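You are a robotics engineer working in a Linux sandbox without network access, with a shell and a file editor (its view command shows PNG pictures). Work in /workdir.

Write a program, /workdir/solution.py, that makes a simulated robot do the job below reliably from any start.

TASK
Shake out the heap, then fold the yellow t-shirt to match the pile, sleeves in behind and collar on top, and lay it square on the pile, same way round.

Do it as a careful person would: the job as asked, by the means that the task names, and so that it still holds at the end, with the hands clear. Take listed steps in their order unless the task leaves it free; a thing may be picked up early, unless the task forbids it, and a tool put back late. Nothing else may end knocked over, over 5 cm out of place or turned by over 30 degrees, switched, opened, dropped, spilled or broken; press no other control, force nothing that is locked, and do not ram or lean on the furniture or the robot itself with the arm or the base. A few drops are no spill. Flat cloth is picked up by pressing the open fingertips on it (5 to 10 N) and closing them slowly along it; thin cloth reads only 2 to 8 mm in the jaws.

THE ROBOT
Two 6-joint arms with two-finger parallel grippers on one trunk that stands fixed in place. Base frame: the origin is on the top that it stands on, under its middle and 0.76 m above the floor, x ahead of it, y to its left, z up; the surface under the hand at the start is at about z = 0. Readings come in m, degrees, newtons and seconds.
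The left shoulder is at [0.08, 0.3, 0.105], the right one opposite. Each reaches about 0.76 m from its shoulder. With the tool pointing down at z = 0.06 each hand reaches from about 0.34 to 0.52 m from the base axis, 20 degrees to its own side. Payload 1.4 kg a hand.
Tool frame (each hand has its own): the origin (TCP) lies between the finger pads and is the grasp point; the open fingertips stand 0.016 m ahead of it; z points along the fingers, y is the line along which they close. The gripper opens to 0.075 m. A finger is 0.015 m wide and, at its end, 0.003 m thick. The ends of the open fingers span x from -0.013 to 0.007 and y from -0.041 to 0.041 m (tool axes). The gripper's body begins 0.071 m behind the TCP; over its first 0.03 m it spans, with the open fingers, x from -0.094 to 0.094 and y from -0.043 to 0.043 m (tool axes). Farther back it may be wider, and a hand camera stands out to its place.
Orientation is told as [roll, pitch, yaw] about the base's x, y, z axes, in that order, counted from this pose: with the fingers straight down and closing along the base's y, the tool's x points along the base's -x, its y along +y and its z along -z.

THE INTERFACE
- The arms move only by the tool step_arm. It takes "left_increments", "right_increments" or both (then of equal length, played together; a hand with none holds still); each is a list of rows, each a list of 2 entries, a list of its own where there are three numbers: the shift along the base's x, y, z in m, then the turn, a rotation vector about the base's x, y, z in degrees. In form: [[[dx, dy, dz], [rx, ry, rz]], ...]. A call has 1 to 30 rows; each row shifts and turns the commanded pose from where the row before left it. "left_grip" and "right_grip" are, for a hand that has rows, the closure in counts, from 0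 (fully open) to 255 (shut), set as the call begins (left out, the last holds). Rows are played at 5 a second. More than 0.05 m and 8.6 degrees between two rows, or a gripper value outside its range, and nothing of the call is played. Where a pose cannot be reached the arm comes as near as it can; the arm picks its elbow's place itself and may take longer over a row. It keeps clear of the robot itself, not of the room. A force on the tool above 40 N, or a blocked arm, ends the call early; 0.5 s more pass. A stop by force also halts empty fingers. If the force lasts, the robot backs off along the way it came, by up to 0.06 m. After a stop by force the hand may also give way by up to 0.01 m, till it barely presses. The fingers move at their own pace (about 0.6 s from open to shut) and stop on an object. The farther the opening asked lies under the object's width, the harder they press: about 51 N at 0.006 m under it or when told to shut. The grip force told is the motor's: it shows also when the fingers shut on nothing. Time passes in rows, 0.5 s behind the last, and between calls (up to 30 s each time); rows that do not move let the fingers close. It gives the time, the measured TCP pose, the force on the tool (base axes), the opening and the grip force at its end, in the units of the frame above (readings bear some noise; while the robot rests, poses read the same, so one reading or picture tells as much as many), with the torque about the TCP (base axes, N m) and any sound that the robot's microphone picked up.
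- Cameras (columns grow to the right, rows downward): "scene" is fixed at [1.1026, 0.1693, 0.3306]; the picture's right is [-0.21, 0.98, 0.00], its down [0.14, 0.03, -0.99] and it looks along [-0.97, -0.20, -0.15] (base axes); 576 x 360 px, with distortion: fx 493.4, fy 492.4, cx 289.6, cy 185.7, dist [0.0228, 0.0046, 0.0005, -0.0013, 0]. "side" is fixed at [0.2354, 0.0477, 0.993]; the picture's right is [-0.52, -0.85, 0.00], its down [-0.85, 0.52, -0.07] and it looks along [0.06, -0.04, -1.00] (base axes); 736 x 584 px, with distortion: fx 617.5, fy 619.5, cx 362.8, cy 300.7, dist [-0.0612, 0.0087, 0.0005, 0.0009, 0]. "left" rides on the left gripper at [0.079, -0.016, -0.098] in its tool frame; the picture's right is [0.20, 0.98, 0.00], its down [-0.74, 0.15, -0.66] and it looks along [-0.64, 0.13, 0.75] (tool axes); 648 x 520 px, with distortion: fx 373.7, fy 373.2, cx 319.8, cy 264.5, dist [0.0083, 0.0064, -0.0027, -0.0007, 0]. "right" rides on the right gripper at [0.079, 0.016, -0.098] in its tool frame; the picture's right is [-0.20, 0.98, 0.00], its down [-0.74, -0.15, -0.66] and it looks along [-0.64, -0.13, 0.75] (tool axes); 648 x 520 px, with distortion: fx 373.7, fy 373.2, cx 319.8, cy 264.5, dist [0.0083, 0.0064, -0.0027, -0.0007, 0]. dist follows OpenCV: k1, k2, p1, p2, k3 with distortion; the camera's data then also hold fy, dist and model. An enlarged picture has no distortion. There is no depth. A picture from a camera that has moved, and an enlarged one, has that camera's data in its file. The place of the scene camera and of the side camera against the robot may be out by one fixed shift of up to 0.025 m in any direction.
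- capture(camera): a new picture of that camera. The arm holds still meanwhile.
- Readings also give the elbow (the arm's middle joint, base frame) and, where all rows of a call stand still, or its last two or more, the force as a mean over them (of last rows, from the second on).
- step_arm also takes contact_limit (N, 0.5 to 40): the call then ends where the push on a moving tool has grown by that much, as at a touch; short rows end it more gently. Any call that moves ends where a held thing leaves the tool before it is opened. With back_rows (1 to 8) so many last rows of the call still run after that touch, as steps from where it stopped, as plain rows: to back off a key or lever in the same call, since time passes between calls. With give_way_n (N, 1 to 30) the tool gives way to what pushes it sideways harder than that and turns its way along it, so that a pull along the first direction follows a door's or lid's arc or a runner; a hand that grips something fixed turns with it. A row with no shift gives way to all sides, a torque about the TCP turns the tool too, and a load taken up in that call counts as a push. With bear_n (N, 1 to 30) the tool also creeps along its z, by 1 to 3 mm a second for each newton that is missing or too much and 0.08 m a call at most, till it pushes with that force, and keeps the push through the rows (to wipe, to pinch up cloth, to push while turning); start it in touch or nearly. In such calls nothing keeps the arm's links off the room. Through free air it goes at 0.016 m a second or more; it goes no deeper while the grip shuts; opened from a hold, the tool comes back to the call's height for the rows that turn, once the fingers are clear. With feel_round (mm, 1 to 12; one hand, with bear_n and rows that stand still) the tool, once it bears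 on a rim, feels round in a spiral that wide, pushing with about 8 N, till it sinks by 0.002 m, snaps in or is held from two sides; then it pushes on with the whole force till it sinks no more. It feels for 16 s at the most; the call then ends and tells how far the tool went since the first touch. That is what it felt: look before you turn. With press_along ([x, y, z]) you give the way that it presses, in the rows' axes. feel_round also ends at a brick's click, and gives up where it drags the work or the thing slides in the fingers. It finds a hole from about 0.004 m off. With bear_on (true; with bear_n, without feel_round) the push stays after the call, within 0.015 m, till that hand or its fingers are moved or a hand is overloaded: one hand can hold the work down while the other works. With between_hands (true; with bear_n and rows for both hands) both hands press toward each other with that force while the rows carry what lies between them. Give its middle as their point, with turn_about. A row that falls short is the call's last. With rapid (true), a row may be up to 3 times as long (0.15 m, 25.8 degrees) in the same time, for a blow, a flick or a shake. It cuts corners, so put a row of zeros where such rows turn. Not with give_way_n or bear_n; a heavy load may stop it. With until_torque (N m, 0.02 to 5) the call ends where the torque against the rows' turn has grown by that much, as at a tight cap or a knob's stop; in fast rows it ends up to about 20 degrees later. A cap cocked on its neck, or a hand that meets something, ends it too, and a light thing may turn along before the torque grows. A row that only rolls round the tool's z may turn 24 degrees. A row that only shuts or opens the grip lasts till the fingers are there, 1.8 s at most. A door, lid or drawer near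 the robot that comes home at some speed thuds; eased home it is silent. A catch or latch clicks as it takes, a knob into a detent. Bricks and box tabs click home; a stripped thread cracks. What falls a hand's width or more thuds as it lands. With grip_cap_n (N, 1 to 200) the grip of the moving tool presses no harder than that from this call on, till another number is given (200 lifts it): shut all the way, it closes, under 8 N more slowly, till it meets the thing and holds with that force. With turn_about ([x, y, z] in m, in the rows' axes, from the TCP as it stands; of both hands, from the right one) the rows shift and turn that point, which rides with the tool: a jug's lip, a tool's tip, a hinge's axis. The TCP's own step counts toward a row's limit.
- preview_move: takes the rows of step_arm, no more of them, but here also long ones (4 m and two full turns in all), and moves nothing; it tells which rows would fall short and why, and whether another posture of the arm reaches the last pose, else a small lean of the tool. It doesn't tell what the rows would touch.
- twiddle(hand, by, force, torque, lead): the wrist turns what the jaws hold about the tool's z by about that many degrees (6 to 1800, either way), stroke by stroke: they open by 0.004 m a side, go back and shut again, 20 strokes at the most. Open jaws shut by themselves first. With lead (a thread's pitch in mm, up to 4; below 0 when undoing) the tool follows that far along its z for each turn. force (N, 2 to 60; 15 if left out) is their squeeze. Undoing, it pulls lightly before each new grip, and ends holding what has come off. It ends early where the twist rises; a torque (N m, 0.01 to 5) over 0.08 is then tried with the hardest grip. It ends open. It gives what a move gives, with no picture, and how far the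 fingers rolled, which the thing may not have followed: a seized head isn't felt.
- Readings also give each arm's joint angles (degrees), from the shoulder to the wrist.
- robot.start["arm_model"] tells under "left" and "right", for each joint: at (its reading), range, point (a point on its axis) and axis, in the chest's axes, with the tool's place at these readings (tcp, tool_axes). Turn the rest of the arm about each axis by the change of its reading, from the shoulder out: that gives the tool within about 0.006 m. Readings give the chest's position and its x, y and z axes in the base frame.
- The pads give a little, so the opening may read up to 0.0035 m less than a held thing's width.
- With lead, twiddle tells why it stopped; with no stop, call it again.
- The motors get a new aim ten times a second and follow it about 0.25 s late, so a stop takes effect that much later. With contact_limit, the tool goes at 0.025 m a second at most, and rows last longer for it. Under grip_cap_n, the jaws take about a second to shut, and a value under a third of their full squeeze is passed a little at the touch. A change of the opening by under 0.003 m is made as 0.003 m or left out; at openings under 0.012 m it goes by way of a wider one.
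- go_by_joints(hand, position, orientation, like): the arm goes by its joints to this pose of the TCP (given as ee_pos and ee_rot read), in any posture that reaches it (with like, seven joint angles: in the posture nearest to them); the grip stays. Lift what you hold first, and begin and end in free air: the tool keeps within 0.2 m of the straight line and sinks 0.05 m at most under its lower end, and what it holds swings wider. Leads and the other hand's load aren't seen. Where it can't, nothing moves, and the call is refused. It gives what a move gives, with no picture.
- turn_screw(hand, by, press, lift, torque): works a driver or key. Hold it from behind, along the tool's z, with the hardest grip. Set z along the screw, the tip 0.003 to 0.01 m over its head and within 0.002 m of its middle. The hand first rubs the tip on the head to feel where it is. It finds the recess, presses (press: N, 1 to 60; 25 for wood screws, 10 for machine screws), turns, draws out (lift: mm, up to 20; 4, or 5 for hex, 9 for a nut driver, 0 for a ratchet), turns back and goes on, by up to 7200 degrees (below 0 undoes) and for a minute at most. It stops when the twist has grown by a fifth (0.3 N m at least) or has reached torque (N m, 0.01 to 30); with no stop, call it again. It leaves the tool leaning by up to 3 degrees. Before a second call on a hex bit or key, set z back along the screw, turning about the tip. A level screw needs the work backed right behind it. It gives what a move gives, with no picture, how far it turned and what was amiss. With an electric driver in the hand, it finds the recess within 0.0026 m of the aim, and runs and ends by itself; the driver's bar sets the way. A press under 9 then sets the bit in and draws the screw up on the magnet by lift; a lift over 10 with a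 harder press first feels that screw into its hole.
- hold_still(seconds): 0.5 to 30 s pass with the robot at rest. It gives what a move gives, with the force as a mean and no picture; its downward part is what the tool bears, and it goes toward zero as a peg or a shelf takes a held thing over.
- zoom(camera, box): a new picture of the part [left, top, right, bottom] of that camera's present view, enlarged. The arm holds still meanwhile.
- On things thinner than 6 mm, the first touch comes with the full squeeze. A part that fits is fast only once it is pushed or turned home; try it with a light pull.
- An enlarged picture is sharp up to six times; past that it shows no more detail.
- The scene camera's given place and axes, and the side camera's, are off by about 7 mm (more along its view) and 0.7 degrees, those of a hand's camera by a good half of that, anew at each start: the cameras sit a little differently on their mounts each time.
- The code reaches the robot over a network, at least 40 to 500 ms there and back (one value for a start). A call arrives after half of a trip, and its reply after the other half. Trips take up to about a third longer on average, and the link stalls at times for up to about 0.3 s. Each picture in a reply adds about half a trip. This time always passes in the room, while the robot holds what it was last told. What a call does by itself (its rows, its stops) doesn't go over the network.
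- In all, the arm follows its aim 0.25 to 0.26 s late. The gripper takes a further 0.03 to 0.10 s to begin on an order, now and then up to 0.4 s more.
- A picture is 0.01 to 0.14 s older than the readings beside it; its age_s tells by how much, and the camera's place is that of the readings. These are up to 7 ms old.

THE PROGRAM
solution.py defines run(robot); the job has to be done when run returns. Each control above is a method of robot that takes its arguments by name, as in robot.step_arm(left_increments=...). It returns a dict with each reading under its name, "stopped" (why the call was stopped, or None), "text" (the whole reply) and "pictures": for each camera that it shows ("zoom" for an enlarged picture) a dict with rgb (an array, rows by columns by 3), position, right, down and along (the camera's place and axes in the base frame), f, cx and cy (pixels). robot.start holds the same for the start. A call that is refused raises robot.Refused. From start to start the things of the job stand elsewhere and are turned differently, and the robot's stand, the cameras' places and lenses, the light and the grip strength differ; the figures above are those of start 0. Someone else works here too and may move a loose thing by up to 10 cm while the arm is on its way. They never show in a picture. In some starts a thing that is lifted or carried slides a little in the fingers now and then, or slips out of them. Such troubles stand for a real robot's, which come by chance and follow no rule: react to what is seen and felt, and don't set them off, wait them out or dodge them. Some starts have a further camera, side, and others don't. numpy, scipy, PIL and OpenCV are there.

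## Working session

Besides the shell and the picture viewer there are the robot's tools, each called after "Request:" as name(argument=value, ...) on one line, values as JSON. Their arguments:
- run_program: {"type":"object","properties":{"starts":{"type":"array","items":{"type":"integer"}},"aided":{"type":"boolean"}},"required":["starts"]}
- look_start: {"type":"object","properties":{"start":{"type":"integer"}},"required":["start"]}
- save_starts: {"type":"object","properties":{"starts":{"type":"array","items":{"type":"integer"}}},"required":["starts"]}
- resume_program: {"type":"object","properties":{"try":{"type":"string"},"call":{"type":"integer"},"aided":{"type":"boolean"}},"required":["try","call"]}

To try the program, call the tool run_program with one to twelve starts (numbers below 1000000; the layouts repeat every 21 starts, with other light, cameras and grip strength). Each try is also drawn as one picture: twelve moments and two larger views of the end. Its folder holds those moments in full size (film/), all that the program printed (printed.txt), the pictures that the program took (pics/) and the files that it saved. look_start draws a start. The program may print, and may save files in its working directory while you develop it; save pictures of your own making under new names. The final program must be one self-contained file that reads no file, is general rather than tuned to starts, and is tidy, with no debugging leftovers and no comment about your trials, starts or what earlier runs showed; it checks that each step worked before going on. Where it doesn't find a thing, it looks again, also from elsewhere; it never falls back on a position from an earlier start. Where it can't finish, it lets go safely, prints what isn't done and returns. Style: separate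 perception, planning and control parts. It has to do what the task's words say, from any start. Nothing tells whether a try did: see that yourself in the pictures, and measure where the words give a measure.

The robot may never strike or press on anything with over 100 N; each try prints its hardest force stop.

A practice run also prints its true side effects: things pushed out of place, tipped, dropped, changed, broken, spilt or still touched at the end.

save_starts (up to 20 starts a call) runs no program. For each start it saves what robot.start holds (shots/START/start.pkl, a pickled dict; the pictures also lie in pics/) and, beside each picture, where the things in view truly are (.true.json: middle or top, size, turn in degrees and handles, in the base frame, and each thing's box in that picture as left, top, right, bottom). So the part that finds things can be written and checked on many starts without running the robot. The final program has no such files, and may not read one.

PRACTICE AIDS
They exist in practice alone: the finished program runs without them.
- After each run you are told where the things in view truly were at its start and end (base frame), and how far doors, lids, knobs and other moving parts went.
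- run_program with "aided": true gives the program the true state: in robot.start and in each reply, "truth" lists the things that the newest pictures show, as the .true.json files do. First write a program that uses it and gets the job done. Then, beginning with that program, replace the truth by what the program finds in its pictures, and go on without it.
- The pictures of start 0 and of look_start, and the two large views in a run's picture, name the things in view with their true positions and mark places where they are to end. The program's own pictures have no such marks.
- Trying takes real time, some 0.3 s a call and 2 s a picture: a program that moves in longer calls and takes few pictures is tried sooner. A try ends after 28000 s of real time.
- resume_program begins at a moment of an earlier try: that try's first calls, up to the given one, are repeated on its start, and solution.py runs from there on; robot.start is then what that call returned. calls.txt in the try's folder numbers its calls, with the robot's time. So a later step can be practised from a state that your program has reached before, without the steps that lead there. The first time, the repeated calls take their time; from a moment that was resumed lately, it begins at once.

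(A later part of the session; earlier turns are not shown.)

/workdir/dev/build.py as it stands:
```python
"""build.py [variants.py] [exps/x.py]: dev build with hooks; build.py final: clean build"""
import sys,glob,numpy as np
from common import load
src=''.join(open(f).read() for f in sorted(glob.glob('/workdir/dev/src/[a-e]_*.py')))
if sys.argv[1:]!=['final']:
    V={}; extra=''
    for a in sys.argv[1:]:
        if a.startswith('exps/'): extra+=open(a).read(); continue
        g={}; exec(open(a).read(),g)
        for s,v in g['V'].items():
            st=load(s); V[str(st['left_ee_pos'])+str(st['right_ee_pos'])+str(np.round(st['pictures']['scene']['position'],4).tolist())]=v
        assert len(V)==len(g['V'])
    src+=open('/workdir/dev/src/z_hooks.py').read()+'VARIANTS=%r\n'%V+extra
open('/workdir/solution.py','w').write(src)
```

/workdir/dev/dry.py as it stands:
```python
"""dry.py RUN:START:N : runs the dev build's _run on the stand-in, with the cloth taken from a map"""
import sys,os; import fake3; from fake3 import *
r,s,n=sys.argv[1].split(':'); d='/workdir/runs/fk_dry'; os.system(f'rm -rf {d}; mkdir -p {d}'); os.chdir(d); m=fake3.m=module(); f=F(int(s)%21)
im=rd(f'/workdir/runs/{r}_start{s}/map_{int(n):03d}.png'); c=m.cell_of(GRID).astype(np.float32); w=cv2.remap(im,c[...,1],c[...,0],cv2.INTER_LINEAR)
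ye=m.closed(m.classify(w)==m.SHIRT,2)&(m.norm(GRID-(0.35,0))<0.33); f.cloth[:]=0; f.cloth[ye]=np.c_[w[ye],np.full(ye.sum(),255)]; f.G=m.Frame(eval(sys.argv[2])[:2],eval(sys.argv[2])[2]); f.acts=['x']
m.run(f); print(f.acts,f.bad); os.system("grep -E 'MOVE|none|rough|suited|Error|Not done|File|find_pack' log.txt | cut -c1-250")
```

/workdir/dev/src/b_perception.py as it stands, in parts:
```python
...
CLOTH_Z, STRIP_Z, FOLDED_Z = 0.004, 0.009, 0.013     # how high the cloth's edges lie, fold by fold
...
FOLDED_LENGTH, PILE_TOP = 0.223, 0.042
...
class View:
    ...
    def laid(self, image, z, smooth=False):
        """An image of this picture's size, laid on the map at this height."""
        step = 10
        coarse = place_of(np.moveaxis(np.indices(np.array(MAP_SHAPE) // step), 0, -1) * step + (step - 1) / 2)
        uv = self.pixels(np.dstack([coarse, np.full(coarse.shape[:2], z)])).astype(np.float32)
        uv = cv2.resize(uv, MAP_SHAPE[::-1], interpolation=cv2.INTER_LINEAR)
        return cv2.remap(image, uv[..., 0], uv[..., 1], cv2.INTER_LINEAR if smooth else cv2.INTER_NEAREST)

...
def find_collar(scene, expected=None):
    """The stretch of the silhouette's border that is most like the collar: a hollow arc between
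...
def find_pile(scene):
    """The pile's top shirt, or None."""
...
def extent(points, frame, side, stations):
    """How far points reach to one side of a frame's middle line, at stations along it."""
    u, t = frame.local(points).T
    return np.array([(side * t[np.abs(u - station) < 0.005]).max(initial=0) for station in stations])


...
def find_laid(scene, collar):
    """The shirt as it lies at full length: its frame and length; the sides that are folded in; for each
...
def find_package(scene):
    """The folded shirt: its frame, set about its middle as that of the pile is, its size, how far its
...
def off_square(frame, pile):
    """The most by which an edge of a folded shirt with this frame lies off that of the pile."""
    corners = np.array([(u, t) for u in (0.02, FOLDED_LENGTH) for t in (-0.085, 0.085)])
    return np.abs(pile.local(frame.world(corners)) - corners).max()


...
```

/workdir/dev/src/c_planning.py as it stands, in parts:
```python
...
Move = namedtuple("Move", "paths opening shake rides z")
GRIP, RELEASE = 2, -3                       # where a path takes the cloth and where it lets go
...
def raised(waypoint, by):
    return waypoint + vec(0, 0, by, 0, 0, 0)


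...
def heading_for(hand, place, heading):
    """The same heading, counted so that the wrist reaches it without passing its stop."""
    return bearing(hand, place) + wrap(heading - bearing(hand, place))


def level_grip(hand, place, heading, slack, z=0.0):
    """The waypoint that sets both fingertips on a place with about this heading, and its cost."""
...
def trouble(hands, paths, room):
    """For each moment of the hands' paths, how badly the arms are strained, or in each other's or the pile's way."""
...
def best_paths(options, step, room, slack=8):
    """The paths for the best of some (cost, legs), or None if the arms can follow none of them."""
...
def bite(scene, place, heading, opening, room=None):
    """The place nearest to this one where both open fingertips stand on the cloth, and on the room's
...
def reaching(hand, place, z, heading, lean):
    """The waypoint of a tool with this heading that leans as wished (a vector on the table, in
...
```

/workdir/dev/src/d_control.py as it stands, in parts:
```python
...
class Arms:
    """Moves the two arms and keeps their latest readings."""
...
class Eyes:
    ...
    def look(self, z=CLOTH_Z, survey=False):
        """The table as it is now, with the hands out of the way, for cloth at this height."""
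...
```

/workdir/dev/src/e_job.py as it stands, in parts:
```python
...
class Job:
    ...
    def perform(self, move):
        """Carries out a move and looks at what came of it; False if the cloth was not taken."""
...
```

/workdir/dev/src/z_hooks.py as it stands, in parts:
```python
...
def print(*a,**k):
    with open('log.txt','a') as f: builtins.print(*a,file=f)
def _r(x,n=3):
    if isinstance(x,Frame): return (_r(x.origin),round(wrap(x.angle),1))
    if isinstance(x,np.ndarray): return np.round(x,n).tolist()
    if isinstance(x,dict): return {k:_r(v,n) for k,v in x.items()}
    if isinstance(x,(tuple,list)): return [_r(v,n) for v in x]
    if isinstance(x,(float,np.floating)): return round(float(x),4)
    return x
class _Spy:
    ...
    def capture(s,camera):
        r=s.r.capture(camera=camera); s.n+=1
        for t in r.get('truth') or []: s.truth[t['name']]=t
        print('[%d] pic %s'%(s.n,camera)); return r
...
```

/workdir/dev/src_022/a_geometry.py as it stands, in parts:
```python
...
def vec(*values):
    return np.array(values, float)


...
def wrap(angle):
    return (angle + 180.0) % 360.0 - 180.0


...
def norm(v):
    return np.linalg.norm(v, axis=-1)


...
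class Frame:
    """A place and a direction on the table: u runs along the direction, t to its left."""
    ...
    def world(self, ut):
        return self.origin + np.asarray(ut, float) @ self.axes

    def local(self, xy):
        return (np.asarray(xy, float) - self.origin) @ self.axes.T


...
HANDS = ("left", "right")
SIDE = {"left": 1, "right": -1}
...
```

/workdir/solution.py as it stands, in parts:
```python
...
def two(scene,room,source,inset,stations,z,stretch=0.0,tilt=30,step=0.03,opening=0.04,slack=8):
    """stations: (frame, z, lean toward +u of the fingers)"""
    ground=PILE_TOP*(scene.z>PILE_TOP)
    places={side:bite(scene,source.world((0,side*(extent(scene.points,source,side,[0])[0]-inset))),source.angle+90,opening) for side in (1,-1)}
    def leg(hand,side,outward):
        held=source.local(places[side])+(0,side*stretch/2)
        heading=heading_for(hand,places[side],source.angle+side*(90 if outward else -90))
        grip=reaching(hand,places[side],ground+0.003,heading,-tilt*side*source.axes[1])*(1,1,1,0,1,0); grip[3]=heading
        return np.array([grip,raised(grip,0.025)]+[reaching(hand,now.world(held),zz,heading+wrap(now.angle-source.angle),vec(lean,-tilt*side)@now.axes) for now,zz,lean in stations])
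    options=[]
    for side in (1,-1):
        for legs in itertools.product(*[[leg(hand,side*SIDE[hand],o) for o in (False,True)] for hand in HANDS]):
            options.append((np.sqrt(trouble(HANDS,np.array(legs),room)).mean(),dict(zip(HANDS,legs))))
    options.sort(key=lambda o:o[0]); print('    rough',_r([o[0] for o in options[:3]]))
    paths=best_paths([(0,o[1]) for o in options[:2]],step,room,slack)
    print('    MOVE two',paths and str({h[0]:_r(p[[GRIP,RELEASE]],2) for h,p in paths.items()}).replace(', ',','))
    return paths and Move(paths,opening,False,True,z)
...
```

```bash
cd /workdir; ls runs | tail -30; cat dev/story.py | head -30; cat dev/crop.py; cat dev/common.py; ls runs/023_start47 runs/023_start47/film
```

```text
023_start32
023_start33
023_start36
023_start38
023_start44
023_start46
023_start47
024_start47
fk_dry
fk_start0
fk_start1
fk_start10
fk_start11
fk_start12
fk_start13
fk_start14
fk_start15
fk_start16
fk_start17
fk_start18
fk_start19
fk_start2
fk_start20
fk_start3
fk_start4
fk_start5
fk_start6
fk_start7
fk_start8
fk_start9
"""story.py RUN STARTS [W] [box] [from]: one row of maps per start, each labelled with the move that led to it"""
import sys,glob,re
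from common import *
run=sys.argv[1]; starts=sys.argv[2].split(',') if sys.argv[2]!='all' else sorted([d.split('start')[1] for d in glob.glob(f'../runs/{run}_start*')],key=int)
W=int(sys.argv[3]) if len(sys.argv)>3 else 200; x0,x1,y0,y1=eval(sys.argv[4]) if len(sys.argv)>4 and sys.argv[4] else (0.08,0.68,-0.36,0.28)
sel=eval(sys.argv[5]) if len(sys.argv)>5 else slice(1,None); cols=1600//W; rows=[]
for s in starts:
    d=f'../runs/{run}_start{s}'; lab={}; last=''
    for l in open(d+'/log.txt'):
        m=re.match(r'\s+plan_(\w+) \((\[.*?\]),(None)?',l)
        if m and not m[3]: last=m[1][:5]+re.sub(r"[\[\]']",'',m[2])
        m=re.match(r'\s+MOVE (\S*)',l)
        if m: last=m[1]
        m=re.match(r'\s+LOOK (\d+)',l)
        if m: lab[int(m[1])]=last; last=''
    ims=[]
    for f in sorted(glob.glob(d+'/map_*.png'))[sel]:
        im=rd(f)[int((x0+0.1)/0.002):int((x1+0.1)/0.002),int((y0+0.7)/0.002):int((y1+0.7)/0.002)][::-1,::-1]; n=int(f[-7:-4])
        im=cv2.resize(im,(W,int(W*im.shape[0]/im.shape[1])),interpolation=cv2.INTER_AREA if W<im.shape[1] else cv2.INTER_CUBIC); cv2.putText(im,f'{s}:{n} {lab.get(n,"")}',(2,12),0,0.45,(255,0,0),1); ims.append(im)
    if not ims: continue
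    if len(sys.argv)>6: rows+=ims
    else: rows+=ims+[np.zeros_like(ims[0])]*(-len(ims)%cols)
out=sheet(rows,cols); save('m.png',out); print(out.shape)
"""crop.py RUN W box S:N,N ... : enlarged maps"""
import sys,glob
from common import *
run=sys.argv[1]; W=int(sys.argv[2]); x0,x1,y0,y1=eval(sys.argv[3]) if sys.argv[3] else (0.06,0.66,-0.34,0.26); ims=[]
for a in sys.argv[4:]:
    s,ns=a.split(':'); r=run
    if '/' in s: r,s=s.split('/')
    fs=sorted(glob.glob(f'../runs/{r}_start{s}/map_*.png'))
    for n in ns.split(','):
        f=fs[int(n)] if n[0]=='-' else f'../runs/{r}_start{s}/map_{int(n):03d}.png'
        im=rd(f)[int((x0+0.1)/0.002):int((x1+0.1)/0.002),int((y0+0.7)/0.002):int((y1+0.7)/0.002)][::-1,::-1]
        im=cv2.resize(im,(W,int(W*im.shape[0]/im.shape[1])),interpolation=cv2.INTER_CUBIC)
        m=im.astype(np.float32); im=np.clip(m*215/np.percentile(m,99),0,255).astype(np.uint8).copy()
        cv2.putText(im,f'{s}:{f[-7:-4]}',(2,14),0,0.5,(255,0,0),1); ims.append(im)
out=sheet(ims,1600//W); save('m.png',out); print(out.shape)
import pickle, json, numpy as np, cv2, os
def load(s):
    return pickle.load(open(f'/workdir/shots/{s}/start.pkl','rb'))
def truth(s,cam='side'):
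    return json.load(open(f'/workdir/shots/{s}/pics/000_{cam}.true.json'))['things']
def save(name,rgb):
    cv2.imwrite('/workdir/dev/out/'+name,cv2.cvtColor(np.ascontiguousarray(rgb),cv2.COLOR_RGB2BGR))
def sheet(ims,cols,size=None,labels=None):
    if size is None: size=ims[0].shape[1::-1]
    rows=(len(ims)+cols-1)//cols
    out=np.zeros((rows*size[1],cols*size[0],3),np.uint8)
    for i,im in enumerate(ims):
        if im.ndim==2: im=np.dstack([im]*3)
        t=cv2.resize(im,size,interpolation=cv2.INTER_AREA)
        if labels is not None: cv2.putText(t,str(labels[i]),(4,16),0,0.55,(255,0,0),2)
        out[i//cols*size[1]:(i//cols+1)*size[1],i%cols*size[0]:(i%cols+1)*size[0]]=t
    return out
def project(p,X):
    X=np.asarray(X,float); d=X-p['position']
    z=d@p['along']; x=(d@p['right'])/z; y=(d@p['down'])/z
    if p.get('dist') is not None:
        k1,k2,p1,p2,k3=p['dist']; r2=x*x+y*y
        s=1+k1*r2+k2*r2*r2+k3*r2**3
        x,y=x*s+2*p1*x*y+p2*(r2+2*x*x), y*s+p1*(r2+2*y*y)+2*p2*x*y
    return np.stack([p['f']*x+p['cx'],p.get('fy',p['f'])*y+p['cy']],-1)
def topview(p,z=0,xr=(-0.2,0.8),yr=(-0.75,0.75),res=0.003):
    xs=np.arange(xr[1],xr[0],-res); ys=np.arange(yr[1],yr[0],-res)
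    Y,X=np.meshgrid(ys,xs)
    uv=project(p,np.stack([X,Y,np.full_like(X,z)],-1)).astype(np.float32)
    return cv2.remap(p['rgb'],uv[...,0],uv[...,1],cv2.INTER_LINEAR)
def rd(path):
    return cv2.cvtColor(cv2.imread(path),cv2.COLOR_BGR2RGB)
def pic(path):
    j=json.load(open(path[:-4]+'.json')); p={k:(np.array(v) if isinstance(v,list) else v) for k,v in j.items()}; p['rgb']=rd(path); return p
runs/023_start47:
calls.txt
film
film.png
lab_004.npz
lab_015.npz
lab_029.npz
lab_043.npz
lab_054.npz
lab_065.npz
lab_081.npz
lab_097.npz
lab_102.npz
log.txt
map_004.png
map_015.png
map_029.png
map_043.png
map_054.png
map_065.png
map_081.png
map_097.png
map_102.png
pics
printed.txt
solution.py

runs/023_start47/film:
00_0s.png
01_21s.png
02_39s.png
03_47s.png
04_68s.png
05_79s.png
06_102s.png
07_122s.png
08_141s.png
09_171s.png
10_194s.png
11_209s.png
```

View /workdir/start0/pics/000_side.png

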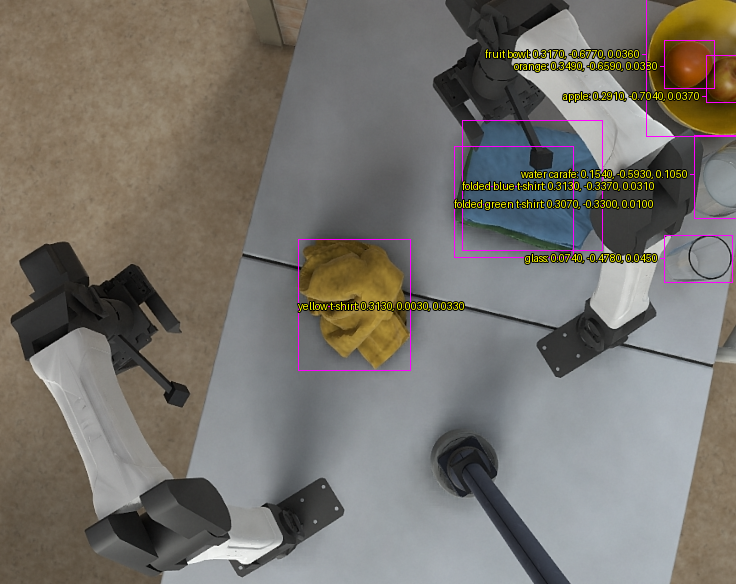

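```bash
cd /workdir/dev; python3 story.py 023 47,38,46,44,36,21 200 "(0.06,0.66,-0.45,0.45)" "slice(1,9)"
```

```text
(798, 1600, 3)
```

View /workdir/dev/out/m.png

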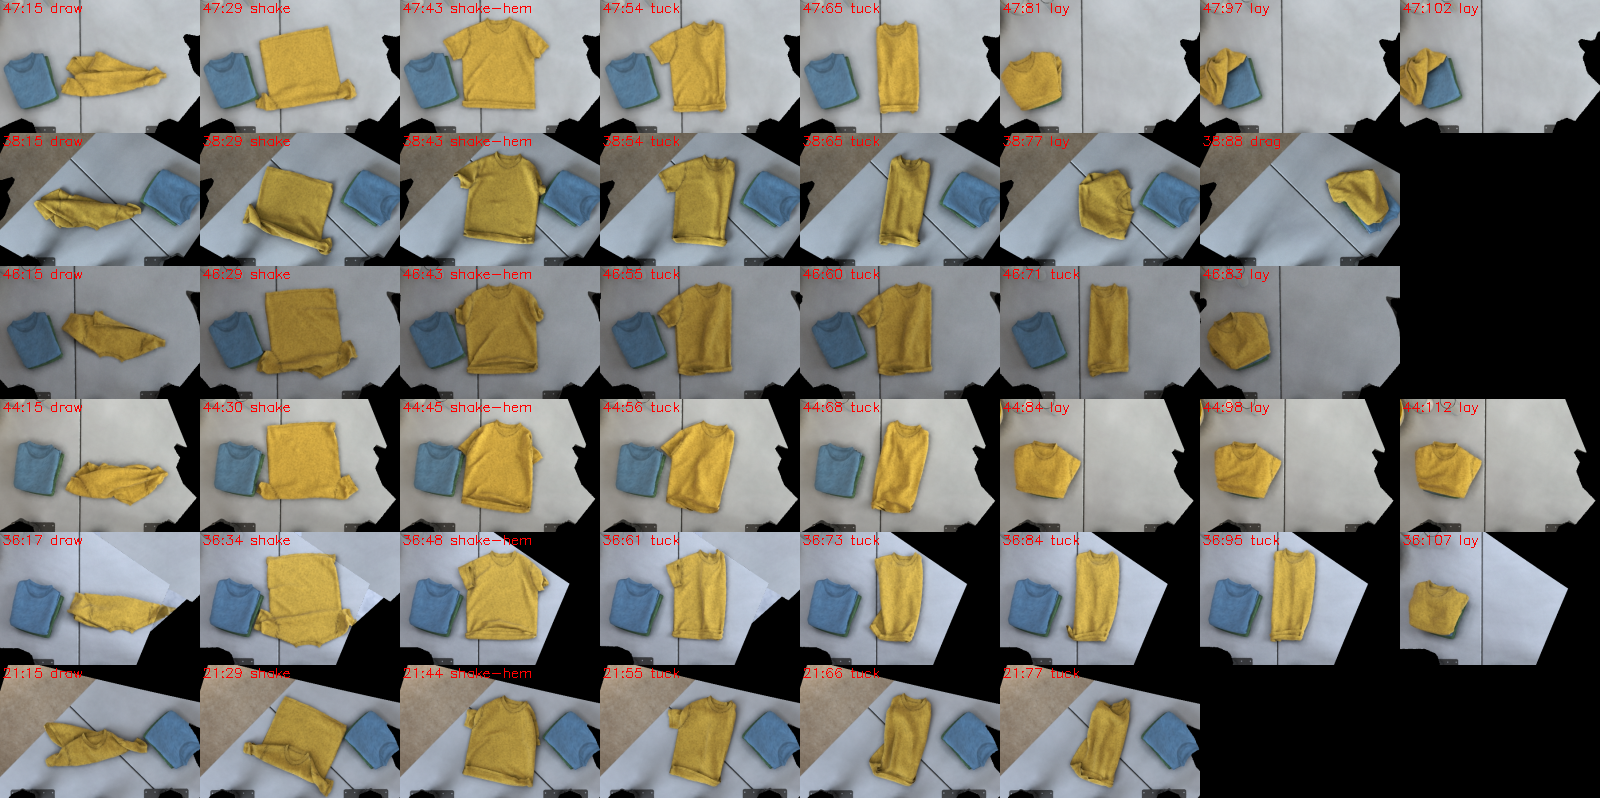

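```bash
cd /workdir/dev; ls; ls /workdir/runs | grep -v fk_ | cut -d_ -f1 | uniq -c; for f in exps/e1.py exps/e2.py exps/e5.py exps/e6.py; do echo "== $f"; cut -c1-170 $f | head -32; done; grep -n "^def " exps/e3.py exps/e4.py; grep -n "^def plan" src_010/*.py
```

```text
base0.py
base1.py
base2.py
build.py
common.py
crop.py
dry.py
ex.py
exp7.py
exps
fake.py
fake2.py
fake3.py
fg.py
fit0.py
fit1.py
fit2.py
fit3.py
kin0.py
layouts.py
look0.py
maps.py
out
plib.py
src
src_010
src_020
src_021
src_022
stages.py
story.py
t1.py
t10.py
t11.py
t12.py
t13.py
t14.py
t2.py
t3.py
t4.py
t5.py
t6.py
t7.py
t8.py
t9.py
tr0.py
v.py
v2.py
v3.py
      1 003
      6 004
      8 005
      8 006
     10 007
     12 008
     12 009
     12 010
      1 011
      1 012
      4 013
      1 014
      2 015
      1 016
      1 017
      1 018
      1 020
     12 021
      1 022
     12 023
      1 024
== exps/e1.py
PRE_SCENE=True
def plan_tuck(frame, side):
    options = []
    for hands in (HANDS, HANDS[::-1]):
        grips, up, down, total = {}, {}, {}, 0
        for hand, u in zip(hands, (0.045, 0.425)):
            line = fold_line(u)
            grip, cost = level_grip(hand, frame.world((u, side * line)), [frame.angle], 15)
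            path = [eased(hand, way(frame.world((u, side * (line + t))), z, grip[3], grip[4], -side * roll), vec(4, 1, 1.5))
                    for t, z, roll in ((-0.02, 0.05, 0), (-0.14, 0.175, 15), (-0.11, 0.115, 30), (-0.045, 0.05, 30), (0.005, 0.014, 30))]
            grips[hand], up[hand], down[hand] = grip, [w for w, _ in path[:2]], [w for w, _ in path[2:]]
            total += cost + np.mean([c for _, c in path])
        options.append((total, Move(grips, 0.034, [up, down], 0.03, True)))
    return min(options, key=lambda option: option[0])[1]

def plan_half(frame):
    grips, up, down = {}, {}, {}
    for hand in HANDS:
        t = 0.062 * SIDE[hand]
        heading = frame.angle - 90 * SIDE[hand]
        grips[hand] = way(frame.world((0.225, t)), 0, heading, 18)
        path = [eased(hand, way(frame.world((u, t)), z, heading, 18, -SIDE[hand] * roll), vec(4, 3, 1))[0]
                for u, z, roll in ((0.2, 0.05, 0), (0.06, 0.245, 0), (0.09, 0.18, 20), (0.2, 0.07, 25), (0.265, 0.024, 25))]
        up[hand], down[hand] = path[:2], path[2:]
    return Move(grips, 0.04, [up, down], 0.03, True)
_watch('plan_tuck',_mv); _watch('plan_half',_mv)
def _mid(self,hands):
    self.robot.capture('scene'); self.robot.capture('side'); return True
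Arms.shake=_mid
def _do(self):
    self.eyes.shift=vec(-0.01,-0.003)
    self.scene=self.eyes.look(survey=False)
== exps/e2.py
def _survey(robot):
    rng=np.random.default_rng(int(robot.start['left_ee_pos'][0]*1e4)+int(robot.start['right_ee_pos'][2]*1e4))
    arms=Arms(robot); arms.step({h:[STILL]*3 for h in HANDS},0.02); out=[]; t0=_time.time()
    def rand(hand,x,y,tilt):
        while 1:
            tip=vec(rng.uniform(*x),SIDE[hand]*rng.uniform(*y),rng.uniform(0,0.2))
            rot=attitude(rng.uniform(-35,35),rng.uniform(*tilt),rng.uniform(-35,35))
            if strain(hand,tip,rot)==0 and joints_for(hand,tip,rot)[1]>8: return Pose(tip,rot)
    def gap(P): return clearance(*[balls(h,*P[h]) for h in HANDS])
    def rows(hand,poses):
        here=arms.pose(hand); r=[]
        for p in poses:
            r.append([(p.tip-p.rot@TIP-here.tip+here.rot@TIP).tolist(),Rotation.from_matrix(p.rot@here.rot.T).as_rotvec(degrees=True).tolist()]); here=p
        return r
    while len(out)<300 and _time.time()-t0<200:
        n,f=HANDS if rng.random()<0.5 else HANDS[::-1]
        P={n:rand(n,(0.14,0.36),(-0.16,0.06),(-15,25)),f:rand(f,(0.42,0.6),(-0.1,0.15),(10,50))}
        if not -0.01<gap(P)<0.07: continue
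        Q=dict(P); Q[n]=Pose(P[n].tip+vec(0,SIDE[n]*0.11,0),P[n].rot)
        if gap(Q)<0.075 or strain(n,*Q[n])>0: continue
        k={}
        for h in HANDS:
            q0,q1=joints_for(h,*arms.pose(h))[0],joints_for(h,*Q[h])[0]
            k[h+'_increments']=rows(h,[links(h,q)[-1] for q in np.linspace(q0,q1,5)[1:]]+[P[h]])
        try: txt=robot.preview_move(**k)['text']
        except robot.Refused as e: txt='REFUSED '+str(e)
        out.append(([tuple(Q[h]) for h in HANDS],[tuple(P[h]) for h in HANDS],txt))
    _pickle.dump(out,open('survey.pkl','wb')); print(len(out),_time.time()-t0)
def run(robot):
    try: _survey(robot)
    except Exception: print(_tb.format_exc())
== exps/e5.py
def drag_legs(hand, place, toward, stations, turn, slack=30):
    """stations: (xy, z, direction of the trailing cloth, lean)"""
    grip = level_grip(hand, place, [toward + turn], slack)[0]
    leg = [grip, raised(grip, 0.025)]
    for xy, z, trail, lean in stations:
        leg.append(way(xy, z, grip[3] + wrap(trail - toward), 0, -np.sign(turn) * lean))
    return {hand: leg}
def _do(self):
    self.eyes.shift=vec(-0.008,-0.005)
    self.scene=self.eyes.look(survey=False)
    centre=vec(0.34,0.277)
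    if EXP=='corner':
        place=vec(0.405,0.058)+0.03*unit(223); end=centre+0.1*unit(85)
        st=[(place+(0.005,0.03),0.085,235,30),(place+(-0.02,0.1),0.1,255,30),(end-0.05*unit(95),0.1,265,30),(end,0.062,265,30)]
        toward=223
    if EXP=='side':
        place=vec(0.305,0.062-0.022); end=centre+0.075*unit(85)
        st=[(place+(0.0,0.03),0.1,268,30),(place+(0.01,0.1),0.115,265,30),(end-0.05*unit(85),0.11,265,30),(end,0.062,265,30)]
        toward=270
    if EXP=='hang':
        return do_stack(self,Frame((0.2,-0.036),0))
    self.perform(best_move([drag_legs('left',place,toward,st,turn) for turn in (90,-90)],0.04,0.03,self.room,False))
Job.do=_do
EXP='side'
== exps/e6.py
def hem_corners(scene):
    cs=[c for c in corners_of(scene)]
    best=min(((abs(norm(a.place-b.place)-0.3)/0.02+np.abs(sample(scene.depth,np.linspace(a.place,b.place,20))).mean()/0.003+abs(wrap(a.inward-angle_of(b.place-a.place))-4
    print('hem',_r(best)); return sorted(best[1:],key=lambda c:-c.place[1])
def hem_move(scene,room,lay):
    cs=hem_corners(scene); across=angle_of(cs[0].place-cs[1].place)-90
    places=[c.place+0.033*unit(c.inward+15*s*(1 if abs(wrap(c.inward))>90 else -1)) for c,s in zip(cs,(1,-1))]
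    half=(norm(places[0]-places[1])-0.012)/2; depth=0.02; hanging=0.46
    def station(choose, radius):
        return min(np.arange(0.1, 0.65, 0.005), key=lambda u: abs(choose(norm(lay.world((u, SIDE[hand] * half)) - BASE[hand]) for hand in HANDS) - radius))
    aloft = station(min, 0.37)
    far = station(max, SHOULDER[0] + math.sqrt((FULL_REACH - 0.015) ** 2 - (hanging - SHOULDER[1]) ** 2))
    legs={}
    for hand, place in zip(HANDS, places):
        grip=level_grip(hand, place, [across], 40)[0]; t = SIDE[hand] * half
        legs[hand]=[grip,raised(grip, 0.025), way(lay.world((aloft, t)), 0.25, lay.angle, 35),way(lay.world((aloft, t)), 0.5, lay.angle, 84),way(lay.world((far, t)), hang
        legs[hand]+=[way(lay.world((depth + u, t)), z, lay.angle, tilt) for u, z, tilt in ((0.13, 0.13, 6), (0.025, 0.065, -15), (0, 0.014, -15))]
    return best_move([legs],0.04,0.045,room,False)
def _do(self):
    self.scene=self.eyes.look(survey=False)
    self.perform(hem_move(self.scene,self.room,LAY))
    c=find_collar(self.scene); find_flat(self.scene,c)
Job.do=_do
LAY=Frame((0.15,-0.06),0)
exps/e3.py:2:def paced(legs, step):
exps/e3.py:12:def trouble(hands, paths, room):
exps/e3.py:30:def backed(hand, waypoint, up):
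exps/e3.py:35:def suited(legs, step, room, stiffness=(0.03, 0.02, 0.02), slack=8):
exps/e3.py:61:def tuck_legs(frame, side, hands, onward=0.005, ufar=0.42):
exps/e3.py:70:def half_legs(frame, half=0.072, back=0.16, onward=0.03):
exps/e4.py:2:def best_move(options, opening, step, room, rides=True, **k):
exps/e4.py:7:def _pinch(self, grips):
exps/e4.py:19:def carry(self, paths):
exps/e4.py:32:def hover(self, paths, opening):
exps/e4.py:39:def release(self, paths):
exps/e4.py:43:def handle(self, move):
exps/e4.py:66:def perform(self, move):
exps/e4.py:72:def stack_legs(crease, toward, pile, hand, turn, inset=0.016):
exps/e4.py:81:def do_tucks(self,frame):
exps/e4.py:88:def do_stack(self,frame,opening=0.055):
exps/e4.py:95:def _do(self):
src_010/c_planning.py:105:def plan_draw(scene, room, favoured):
src_010/c_planning.py:140:def plan_shake(scene, room, edges):
src_010/c_planning.py:183:def plan_flap(scene, frame, room, side, part):
src_010/c_planning.py:206:def plan_halving(scene, frame):
src_010/c_planning.py:231:def plan_stacking(crease, toward_collar, face_up, pile):
```

```bash
cd /workdir/dev; sed -n 183,265p src_010/c_planning.py | cut -c1-160; python3 story.py 010 all 160 "(0.0,0.7,-0.45,0.45)" "slice(1,11)"
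```

```text
def plan_flap(scene, frame, room, side, part):
    """Folds a part of one side in over the fold line: the sleeve, the hem's corner, or whatever
    stands out farthest. None if that part stands out no more."""
    local = frame.local(scene.points)
    u, over = local[:, 0], side * local[:, 1] - fold_line(local[:, 0])
    free = (sample(room.edge, scene.points) > 0.012) & (sample(scene.depth, scene.points) > FOLD_INSET - 0.002)
    merit = {"sleeve": over - 0.2 * u - (u > 0.24), "hem": over + 0.6 * u - (u < 0.3), "rest": over}[part]
    i = np.where(free, merit, -9).argmax()
    stands_out = over[i] + FOLD_INSET
    if stands_out < (0.016 if part == "rest" else 0.025):
        return None
    radius = stands_out - FOLD_INSET - FOLD_OPENING / 2
    target = frame.world((u[i], side * (fold_line(u[i]) - max(radius, 0) + 0.004)))
    options = []
    for hand, turn in itertools.product(HANDS, (0, 180)):
        grip, cost = level_grip(hand, scene.points[i], [frame.angle + turn], 30)
        end = way(target, 0.016 if part == "sleeve" else 0.012, *grip[3:])
        cost += 40 * max(0, norm(target - BASE[hand]) - 0.45) + 50 * norm(scene.points[i] - BASE[hand])
        leg = arc(grip, end, max(0.8 * radius, 0.03))
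        options.append((cost + 5 * strain_along(hand, leg), Move({hand: grip}, FOLD_OPENING, [{hand: leg}], 0.025, True)))
    return min(options, key=lambda option: option[0])[1]


def plan_halving(scene, frame):
    """Folds the strip in half."""
    local = frame.local(scene.points)
    length = np.percentile(local[np.abs(local[:, 1]) < 0.06, 0], 99.7)
    grips, legs = {}, {}
    if HALF_FOLD == "hem1":
        start, end = frame.world([(length - 0.018, 0), (2 * FOLDED_LENGTH - length + 0.04, 0)])
        options = [(hand, *level_grip(hand, start, [frame.angle + 90, frame.angle - 90], 70)) for hand in HANDS]
        hand, grip, _ = min(options, key=lambda option: option[2])
        grips[hand], legs[hand] = grip, arc(grip, way(end, 0.028, grip[3]), 0.15, 9)
    else:
        for hand in HANDS:
            t = 0.073 * SIDE[hand] * (1 if abs(wrap(frame.angle)) < 90 else -1)
            heading = wrap(2 * frame.angle) / 2
            if HALF_FOLD == "hem2":
                start, end = frame.world([(length - 0.016, t), (2 * FOLDED_LENGTH - length + 0.035, t)])
                turns = 0, 45 * SIDE[hand]
            else:
                start, end = frame.world([(0.035, t), (2 * FOLDED_LENGTH - 0.05, t)])
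                turns = 45 * SIDE[hand], 0
            grips[hand] = level_grip(hand, start, [heading + turns[0]], 10)[0]
            legs[hand] = arc(grips[hand], way(end, 0.026, heading + turns[1]), 0.15, 9)
    return Move(grips, FOLD_OPENING, [legs], 0.03, True)


def plan_stacking(crease, toward_collar, face_up, pile):
    """Takes the folded shirt by the middle of its crease and lays it on the pile, collar end first."""
    hanging = toward_collar + (0 if face_up else 180)
    place = crease + 0.014 * unit(toward_collar)
    options = []
    for hand in HANDS:
        for turn in (90, -90):
            grip, cost = level_grip(hand, place, [hanging + turn], 10)
            heading = heading_for(hand, pile.world((0.12, 0)), pile.angle + 180 + turn)
            over = place + 0.17 * unit(toward_collar)
            leg = [raised(grip, 0.04), way(place + 0.06 * unit(toward_collar), 0.14, grip[3]), way(over, 0.25, grip[3]),
                   way((over + pile.origin) / 2, 0.3, (grip[3] + heading) / 2)]
            leg += [way(pile.world((u, 0)), PILE_TOP + z, heading)
                    for u, z in ((-0.025, 0.245), (-0.015, 0.2), (0.17, 0.06), (FOLDED_LENGTH - 0.008, 0.02))]
            leg, costs = zip(*(eased(hand, w, vec(4, 2, 1.2)) for w in leg))
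            options.append((cost + np.mean(costs), Move({hand: grip}, 0.055, [{hand: list(leg)}], 0.03, False)))
    return min(options, key=lambda option: option[0])[1]
(1476, 1600, 3)
```

View /workdir/dev/out/m.png

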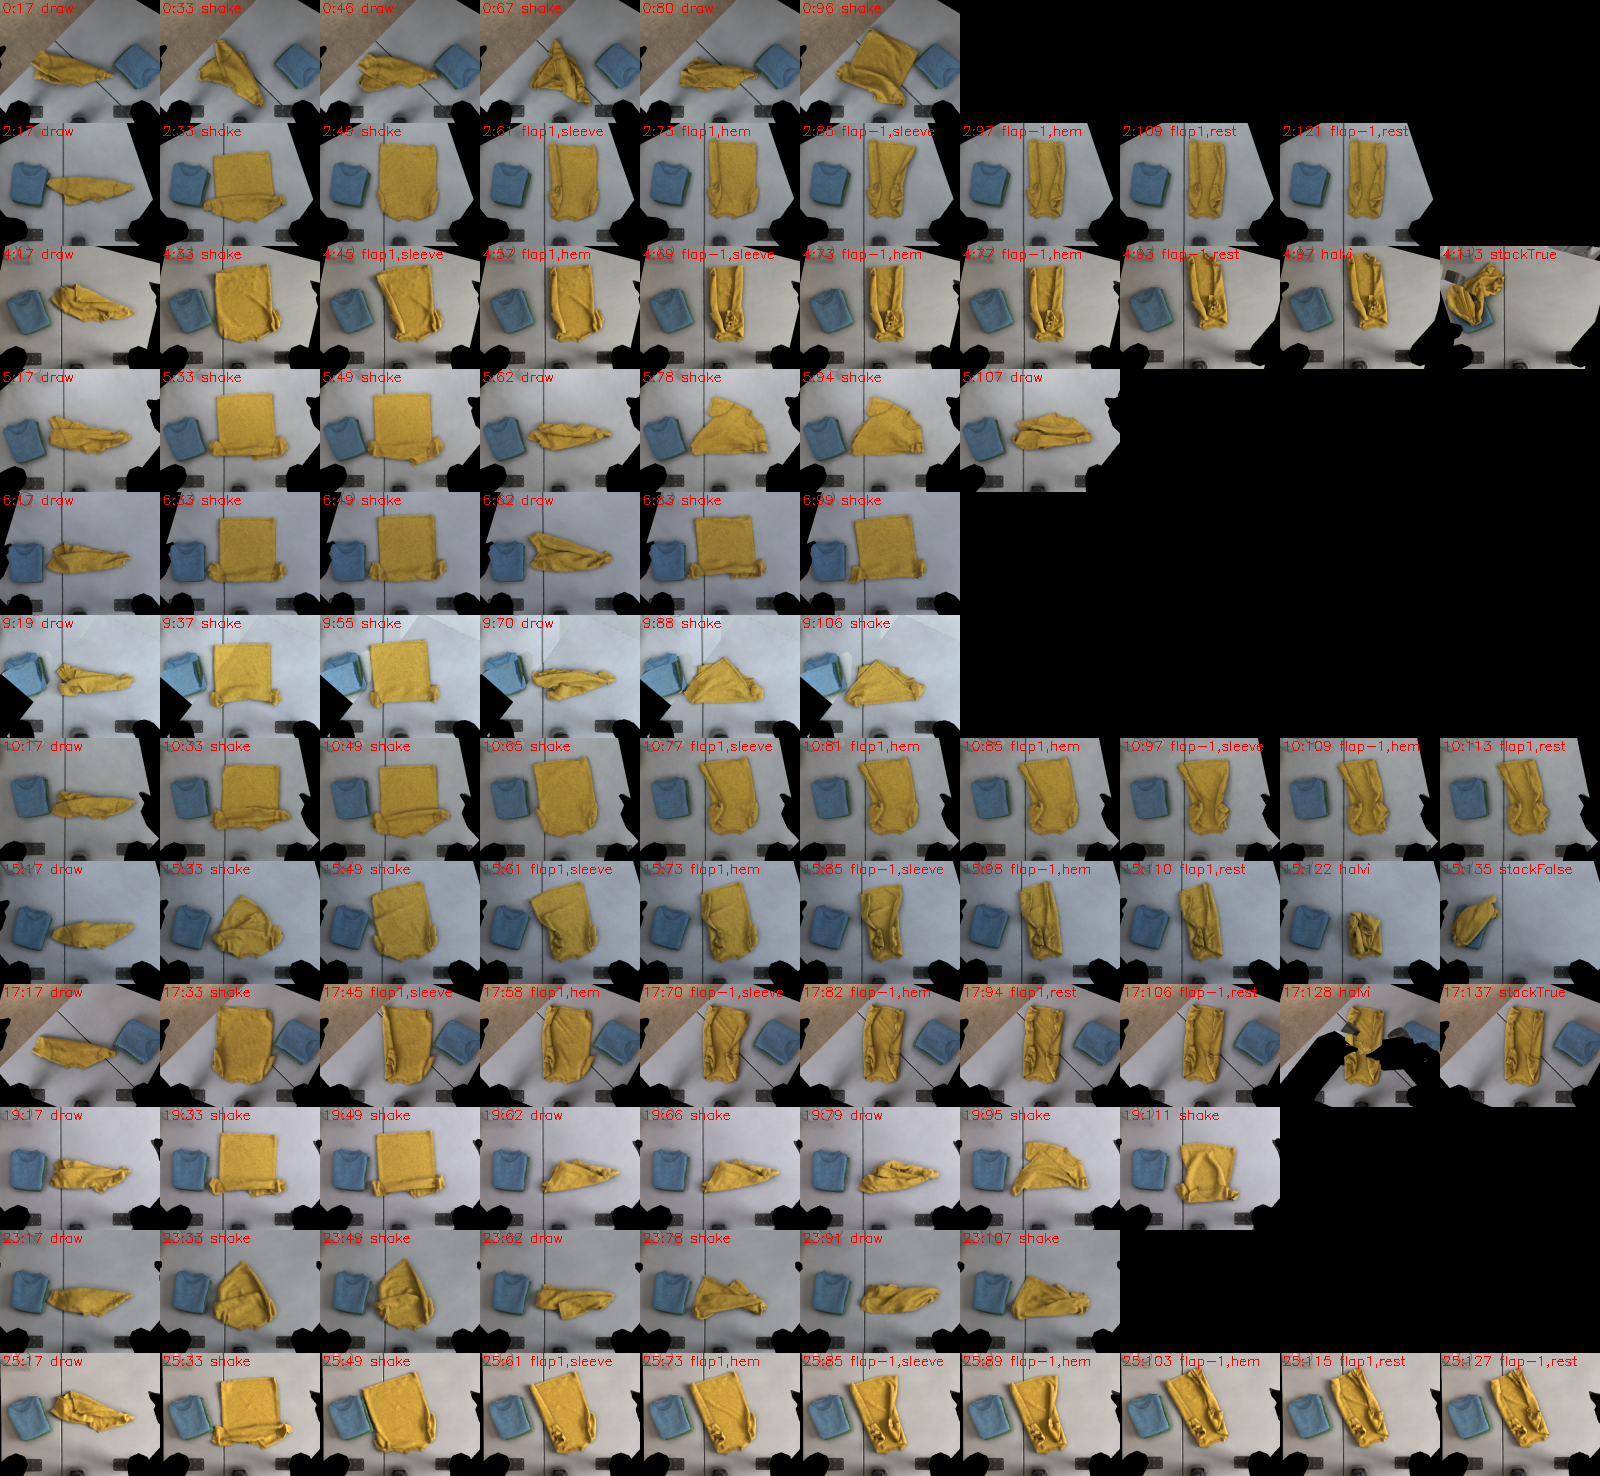

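```bash
cd /workdir/dev; grep -h LOOK ../runs/023_start47/log.txt ../runs/023_start38/log.txt ../runs/016_start*/log.txt | sed 's/own.*//' | cut -c1-220
cat > exps/e9.py <<'EOF'
def begin(robot,z=CLOTH_Z,shift=(0,0)):
    job=Job(robot); job.eyes.shift=vec(*shift); job.scene=job.eyes.look(z,survey=True); return job
_carry=Arms.carry
def _carry2(self,paths):
    p=next(iter(paths.values())); cuts=sorted({int(norm(p[:,:3]-next(iter(s.values()))).argmin())+1 for s in SNAPS}); a=0
    for c in cuts:
        if c<len(p): _carry(self,{h:q[a:c] for h,q in paths.items()}); self.robot.capture('scene'); a=c
    return _carry(self,{h:q[a:] for h,q in paths.items()})
Arms.carry=_carry2
SNAPS=[]
def two(scene,room,source,inset,stations,z,stretch=0.0,step=0.03,opening=0.034,slack=12,snaps=(),spread=10,turns=(0,180)):
    """stations: (frame, z, lean of the fingers toward +u)"""
    global SNAPS
    ground=PILE_TOP*(scene.z>PILE_TOP)
    places={side:bite(scene,source.world((0,side*(extent(scene.points,source,side,[0])[0]-inset))),source.angle+turns[0],opening) for side in (1,-1)}
    def leg(hand,side,turn):
        held=source.local(places[side])+(0,side*stretch/2)
        heading=heading_for(hand,places[side],source.angle+turn)
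        grip=level_grip(hand,places[side],heading,15,ground)[0]
        return np.array([grip,raised(grip,0.025)]+[reaching(hand,now.world(held),zz,heading+wrap(now.angle-source.angle),vec(lean,-spread*side)@now.axes) for now,zz,lean in stations])
    options=[]
    for side in (1,-1):
        for legs in itertools.product(*[[leg(hand,side*SIDE[hand],t) for t in turns] for hand in HANDS]):
            options.append((np.sqrt(trouble(HANDS,np.array(legs),room)).mean(),dict(zip(HANDS,legs))))
    options.sort(key=lambda o:o[0]); print('    rough',_r([o[0] for o in options[:3]]),_r(np.sqrt(trouble(HANDS,np.array(list(options[0][1].values())),room)),0))
    paths=best_paths([(0,o[1]) for o in options[:2] if o[0]<options[0][0]+30],step,room,slack)
    print('    MOVE two',paths and str({h[0]:_r(p[[GRIP,RELEASE]],2) for h,p in paths.items()}).replace(', ',','))
    SNAPS=[{h:l[2+k][:3] for h,l in options[0][1].items()} for k in snaps]
    return paths and Move(paths,opening,False,True,z)
def along(f,u): return Frame(f.world((u,0)),f.angle)
def s_lay(job,laid,u=0.045,top=0.355,back=0.22,end=0.015,inset=0.026,**k):
    S=along(laid.frame,u)
    st=[(0.06,0.15,-40),(0,top,-70),(back,0.19,-50),(back,0.15,-45),(0.1,0.1,-35),(end+0.025,0.055,-25),(end,0.03,-15)]
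    return job.perform(two(job.scene,job.room,S,inset,[(along(S,a),z,l) for a,z,l in st],FOLDED_Z,**k))
def carry_sh(job,u=0.06,inset=0.026,ahead=0.03,**k):
    pile=job.eyes.find_pile(job.scene); pk=find_package(job.scene); S=along(pk.frame,u); T=along(pile,u); tw=wrap(T.angle-S.angle); hang=FOLDED_LENGTH-u
    a,b=S.world((0.09,0)),T.world((hang-ahead,0)); sh=np.linspace(0,1,2+int(abs(tw)/30))
    st=[(Frame(a+s*(b-a),S.angle+s*tw),PILE_TOP+hang+0.015-0.05*(s==0),-30*(1-s)) for s in sh]
    st+=[(along(T,uu),PILE_TOP+z,l) for uu,z,l in ((hang-ahead,hang-0.01,0),(0.5*(hang-ahead),0.7*hang,-20),(0.015,0.06,-25),(0,0.03,-15))]
    r=job.perform(two(job.scene,job.room,S,inset,st,PILE_TOP+FOLDED_Z,**k)); off_square(find_package(job.scene).frame,pile); return r
EOF
cat > exps/r.py <<'EOF'
def _run(robot):
    job=begin(robot,STRIP_Z,shift=(0.001,0.006))
    s_lay(job,find_laid(job.scene,find_collar(job.scene)),snaps=(1,2))
    carry_sh(job,snaps=(1,))
EOF
python3 build.py exps/e9.py exps/r.py; python3 dry.py 023:47:65 "(0.556,0.014,-178)"
```

```text
    LOOK 4 views 1 area 0.0268 centre [0.224, 0.03] shift [0.0, 0.0] TRUTH c [0.229, 0.043, 0.033] top 0.116 open 0.18 neck [0.304, 0.012, 0.003] 
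    LOOK 15 views 1 area 0.0574 centre [0.314, -0.032] shift [0.002, 0.006] TRUTH c [0.316, -0.036, 0.013] top 0.05 open 0.41 neck [0.307, -0.071, 0.002] 
    LOOK 29 views 1 area 0.1126 centre [0.341, -0.008] shift [0.003, 0.006] TRUTH c [0.304, -0.012, 0.006] top 0.027 open 0.76 neck [0.27, -0.026, 0.003] 
    LOOK 43 views 1 area 0.1346 centre [0.372, 0.008] shift [0.003, 0.004] TRUTH c [0.369, 0.01, 0.005] top 0.025 open 0.89 neck [0.563, 0.009, 0.006] 
    LOOK 54 views 1 area 0.0993 centre [0.359, 0.018] shift [0.003, 0.001] TRUTH c [0.359, 0.008, 0.006] top 0.037 open 0.67 neck [0.546, -0.02, 0.002] 
    LOOK 65 views 1 area 0.0699 centre [0.353, 0.007] shift [0.001, 0.006] TRUTH c [0.359, 0.011, 0.009] top 0.041 open 0.48 neck [0.544, 0.019, 0.011] 
    LOOK 81 views 1 area 0.0526 centre [0.297, 0.295] shift [0.001, 0.006] TRUTH c [0.3, 0.302, 0.048] top 0.073 open 0.37 neck [0.399, 0.349, 0.047] 
    LOOK 97 views 1 area 0.0304 centre [0.321, 0.376] shift [0.006, 0.006] TRUTH c [0.317, 0.387, 0.045] top 0.115 open 0.26 neck [0.374, 0.451, 0.012] 
    LOOK 102 views 1 area 0.0304 centre [0.321, 0.376] shift [0.006, 0.006] TRUTH c [0.317, 0.387, 0.045] top 0.115 open 0.26 neck [0.374, 0.451, 0.012] 
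    LOOK 4 views 1 area 0.0266 centre [0.341, 0.003] shift [0.0, 0.0] TRUTH c [0.336, 0.003, 0.033] top 0.116 open 0.19 neck [0.274, -0.05, 0.003] 
    LOOK 15 views 1 area 0.0502 centre [0.308, 0.078] shift [-0.004, 0.001] TRUTH c [0.303, 0.075, 0.013] top 0.037 open 0.36 neck [0.236, 0.064, 0.011] 
    LOOK 29 views 1 area 0.0983 centre [0.32, 0.03] shift [-0.006, -0.001] TRUTH c [0.276, 0.043, 0.008] top 0.038 open 0.68 neck [0.253, 0.05, 0.004] 
    LOOK 43 views 1 area 0.1240 centre [0.363, -0.01] shift [-0.008, 0.002] TRUTH c [0.36, -0.015, 0.006] top 0.038 open 0.84 neck [0.554, -0.041, 0.003] 
    LOOK 54 views 1 area 0.1009 centre [0.36, -0.006] shift [-0.01, -0.0] TRUTH c [0.357, -0.022, 0.007] top 0.036 open 0.69 neck [0.543, -0.067, 0.011] 
    LOOK 65 views 1 area 0.0685 centre [0.348, -0.023] shift [-0.014, 0.002] TRUTH c [0.356, -0.026, 0.009] top 0.035 open 0.48 neck [0.54, -0.051, 0.011] 
    LOOK 77 views 1 area 0.0598 centre [0.337, -0.028] shift [-0.014, 0.002] TRUTH c [0.338, -0.021, 0.011] top 0.036 open 0.42 neck [0.357, -0.143, 0.002] 
    LOOK 88 views 1 area 0.0438 centre [0.382, -0.275] shift [-0.01, 0.002] TRUTH c [0.375, -0.283, 0.045] top 0.084 open 0.32 neck [0.383, -0.233, 0.04] 
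    LOOK 1 views 1 area 0.1307 centre [0.367, -0.045] shift [-0.01, -0.003] TRUTH c [0.345, -0.043, 0.006] top 0.027 open 0.85 neck [0.152, -0.037, 0.002]
    LOOK 17 views 1 area 0.1076 centre [0.371, -0.065] shift [-0.006, -0.005] TRUTH c [0.347, -0.051, 0.006] top 0.025 open 0.7 neck [0.154, -0.029, 0.002]
    LOOK 33 views 1 area 0.0796 centre [0.371, -0.036] shift [-0.008, -0.006] TRUTH c [0.348, -0.032, 0.008] top 0.025 open 0.53 neck [0.16, -0.041, 0.002]
    LOOK 49 views 1 area 0.0453 centre [0.311, -0.037] shift [-0.008, -0.005] TRUTH c [0.312, -0.032, 0.016] top 0.043 open 0.29 neck [0.203, -0.038, 0.002]
    rough [7.1144, 22.013, 22.8873] [18.0, 18.0, 1.0, 1.0, 11.0, 10.0, 2.0, 1.0, 1.0]
    suited (['left','right'],2.2662)
    suited (['left','right'],14.198)
    MOVE two {'l': [[0.5,0.08,0.0,4.78,7.32,-0.2],[0.48,0.08,0.03,2.33,14.63,-15.27]],'r': [[0.5,-0.04,0.0,11.82,41.4,-0.02],[0.49,-0.04,0.03,1.93,15.88,15.77]]}
    find_package [([0.517,0.02],-177.9),0.2202,0.1845,0.0008,True]
    rough [14.4354, 23.6511, 29.1437] [14.0, 14.0, 1.0, 41.0, 35.0, 11.0, 0.0, 0.0]
    suited (['left','right'],74.5753)
    suited (['left','right'],75.319)
    MOVE two None
  File "/workdir/solution.py", line 1672, in run
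  File "/workdir/solution.py", line 1720, in _run
  File "/workdir/solution.py", line 1716, in carry_sh
    r=job.perform(two(job.scene,job.room,S,inset,st,PILE_TOP+FOLDED_Z,**k)); off_square(find_package(job.scene).frame,pile); return r
  File "/workdir/solution.py", line 1447, in perform
  File "/workdir/solution.py", line 1455, in handle
AttributeError: 'NoneType' object has no attribute 'paths'
['x', 'halve([0.53, 0.01], -178)'] []
```

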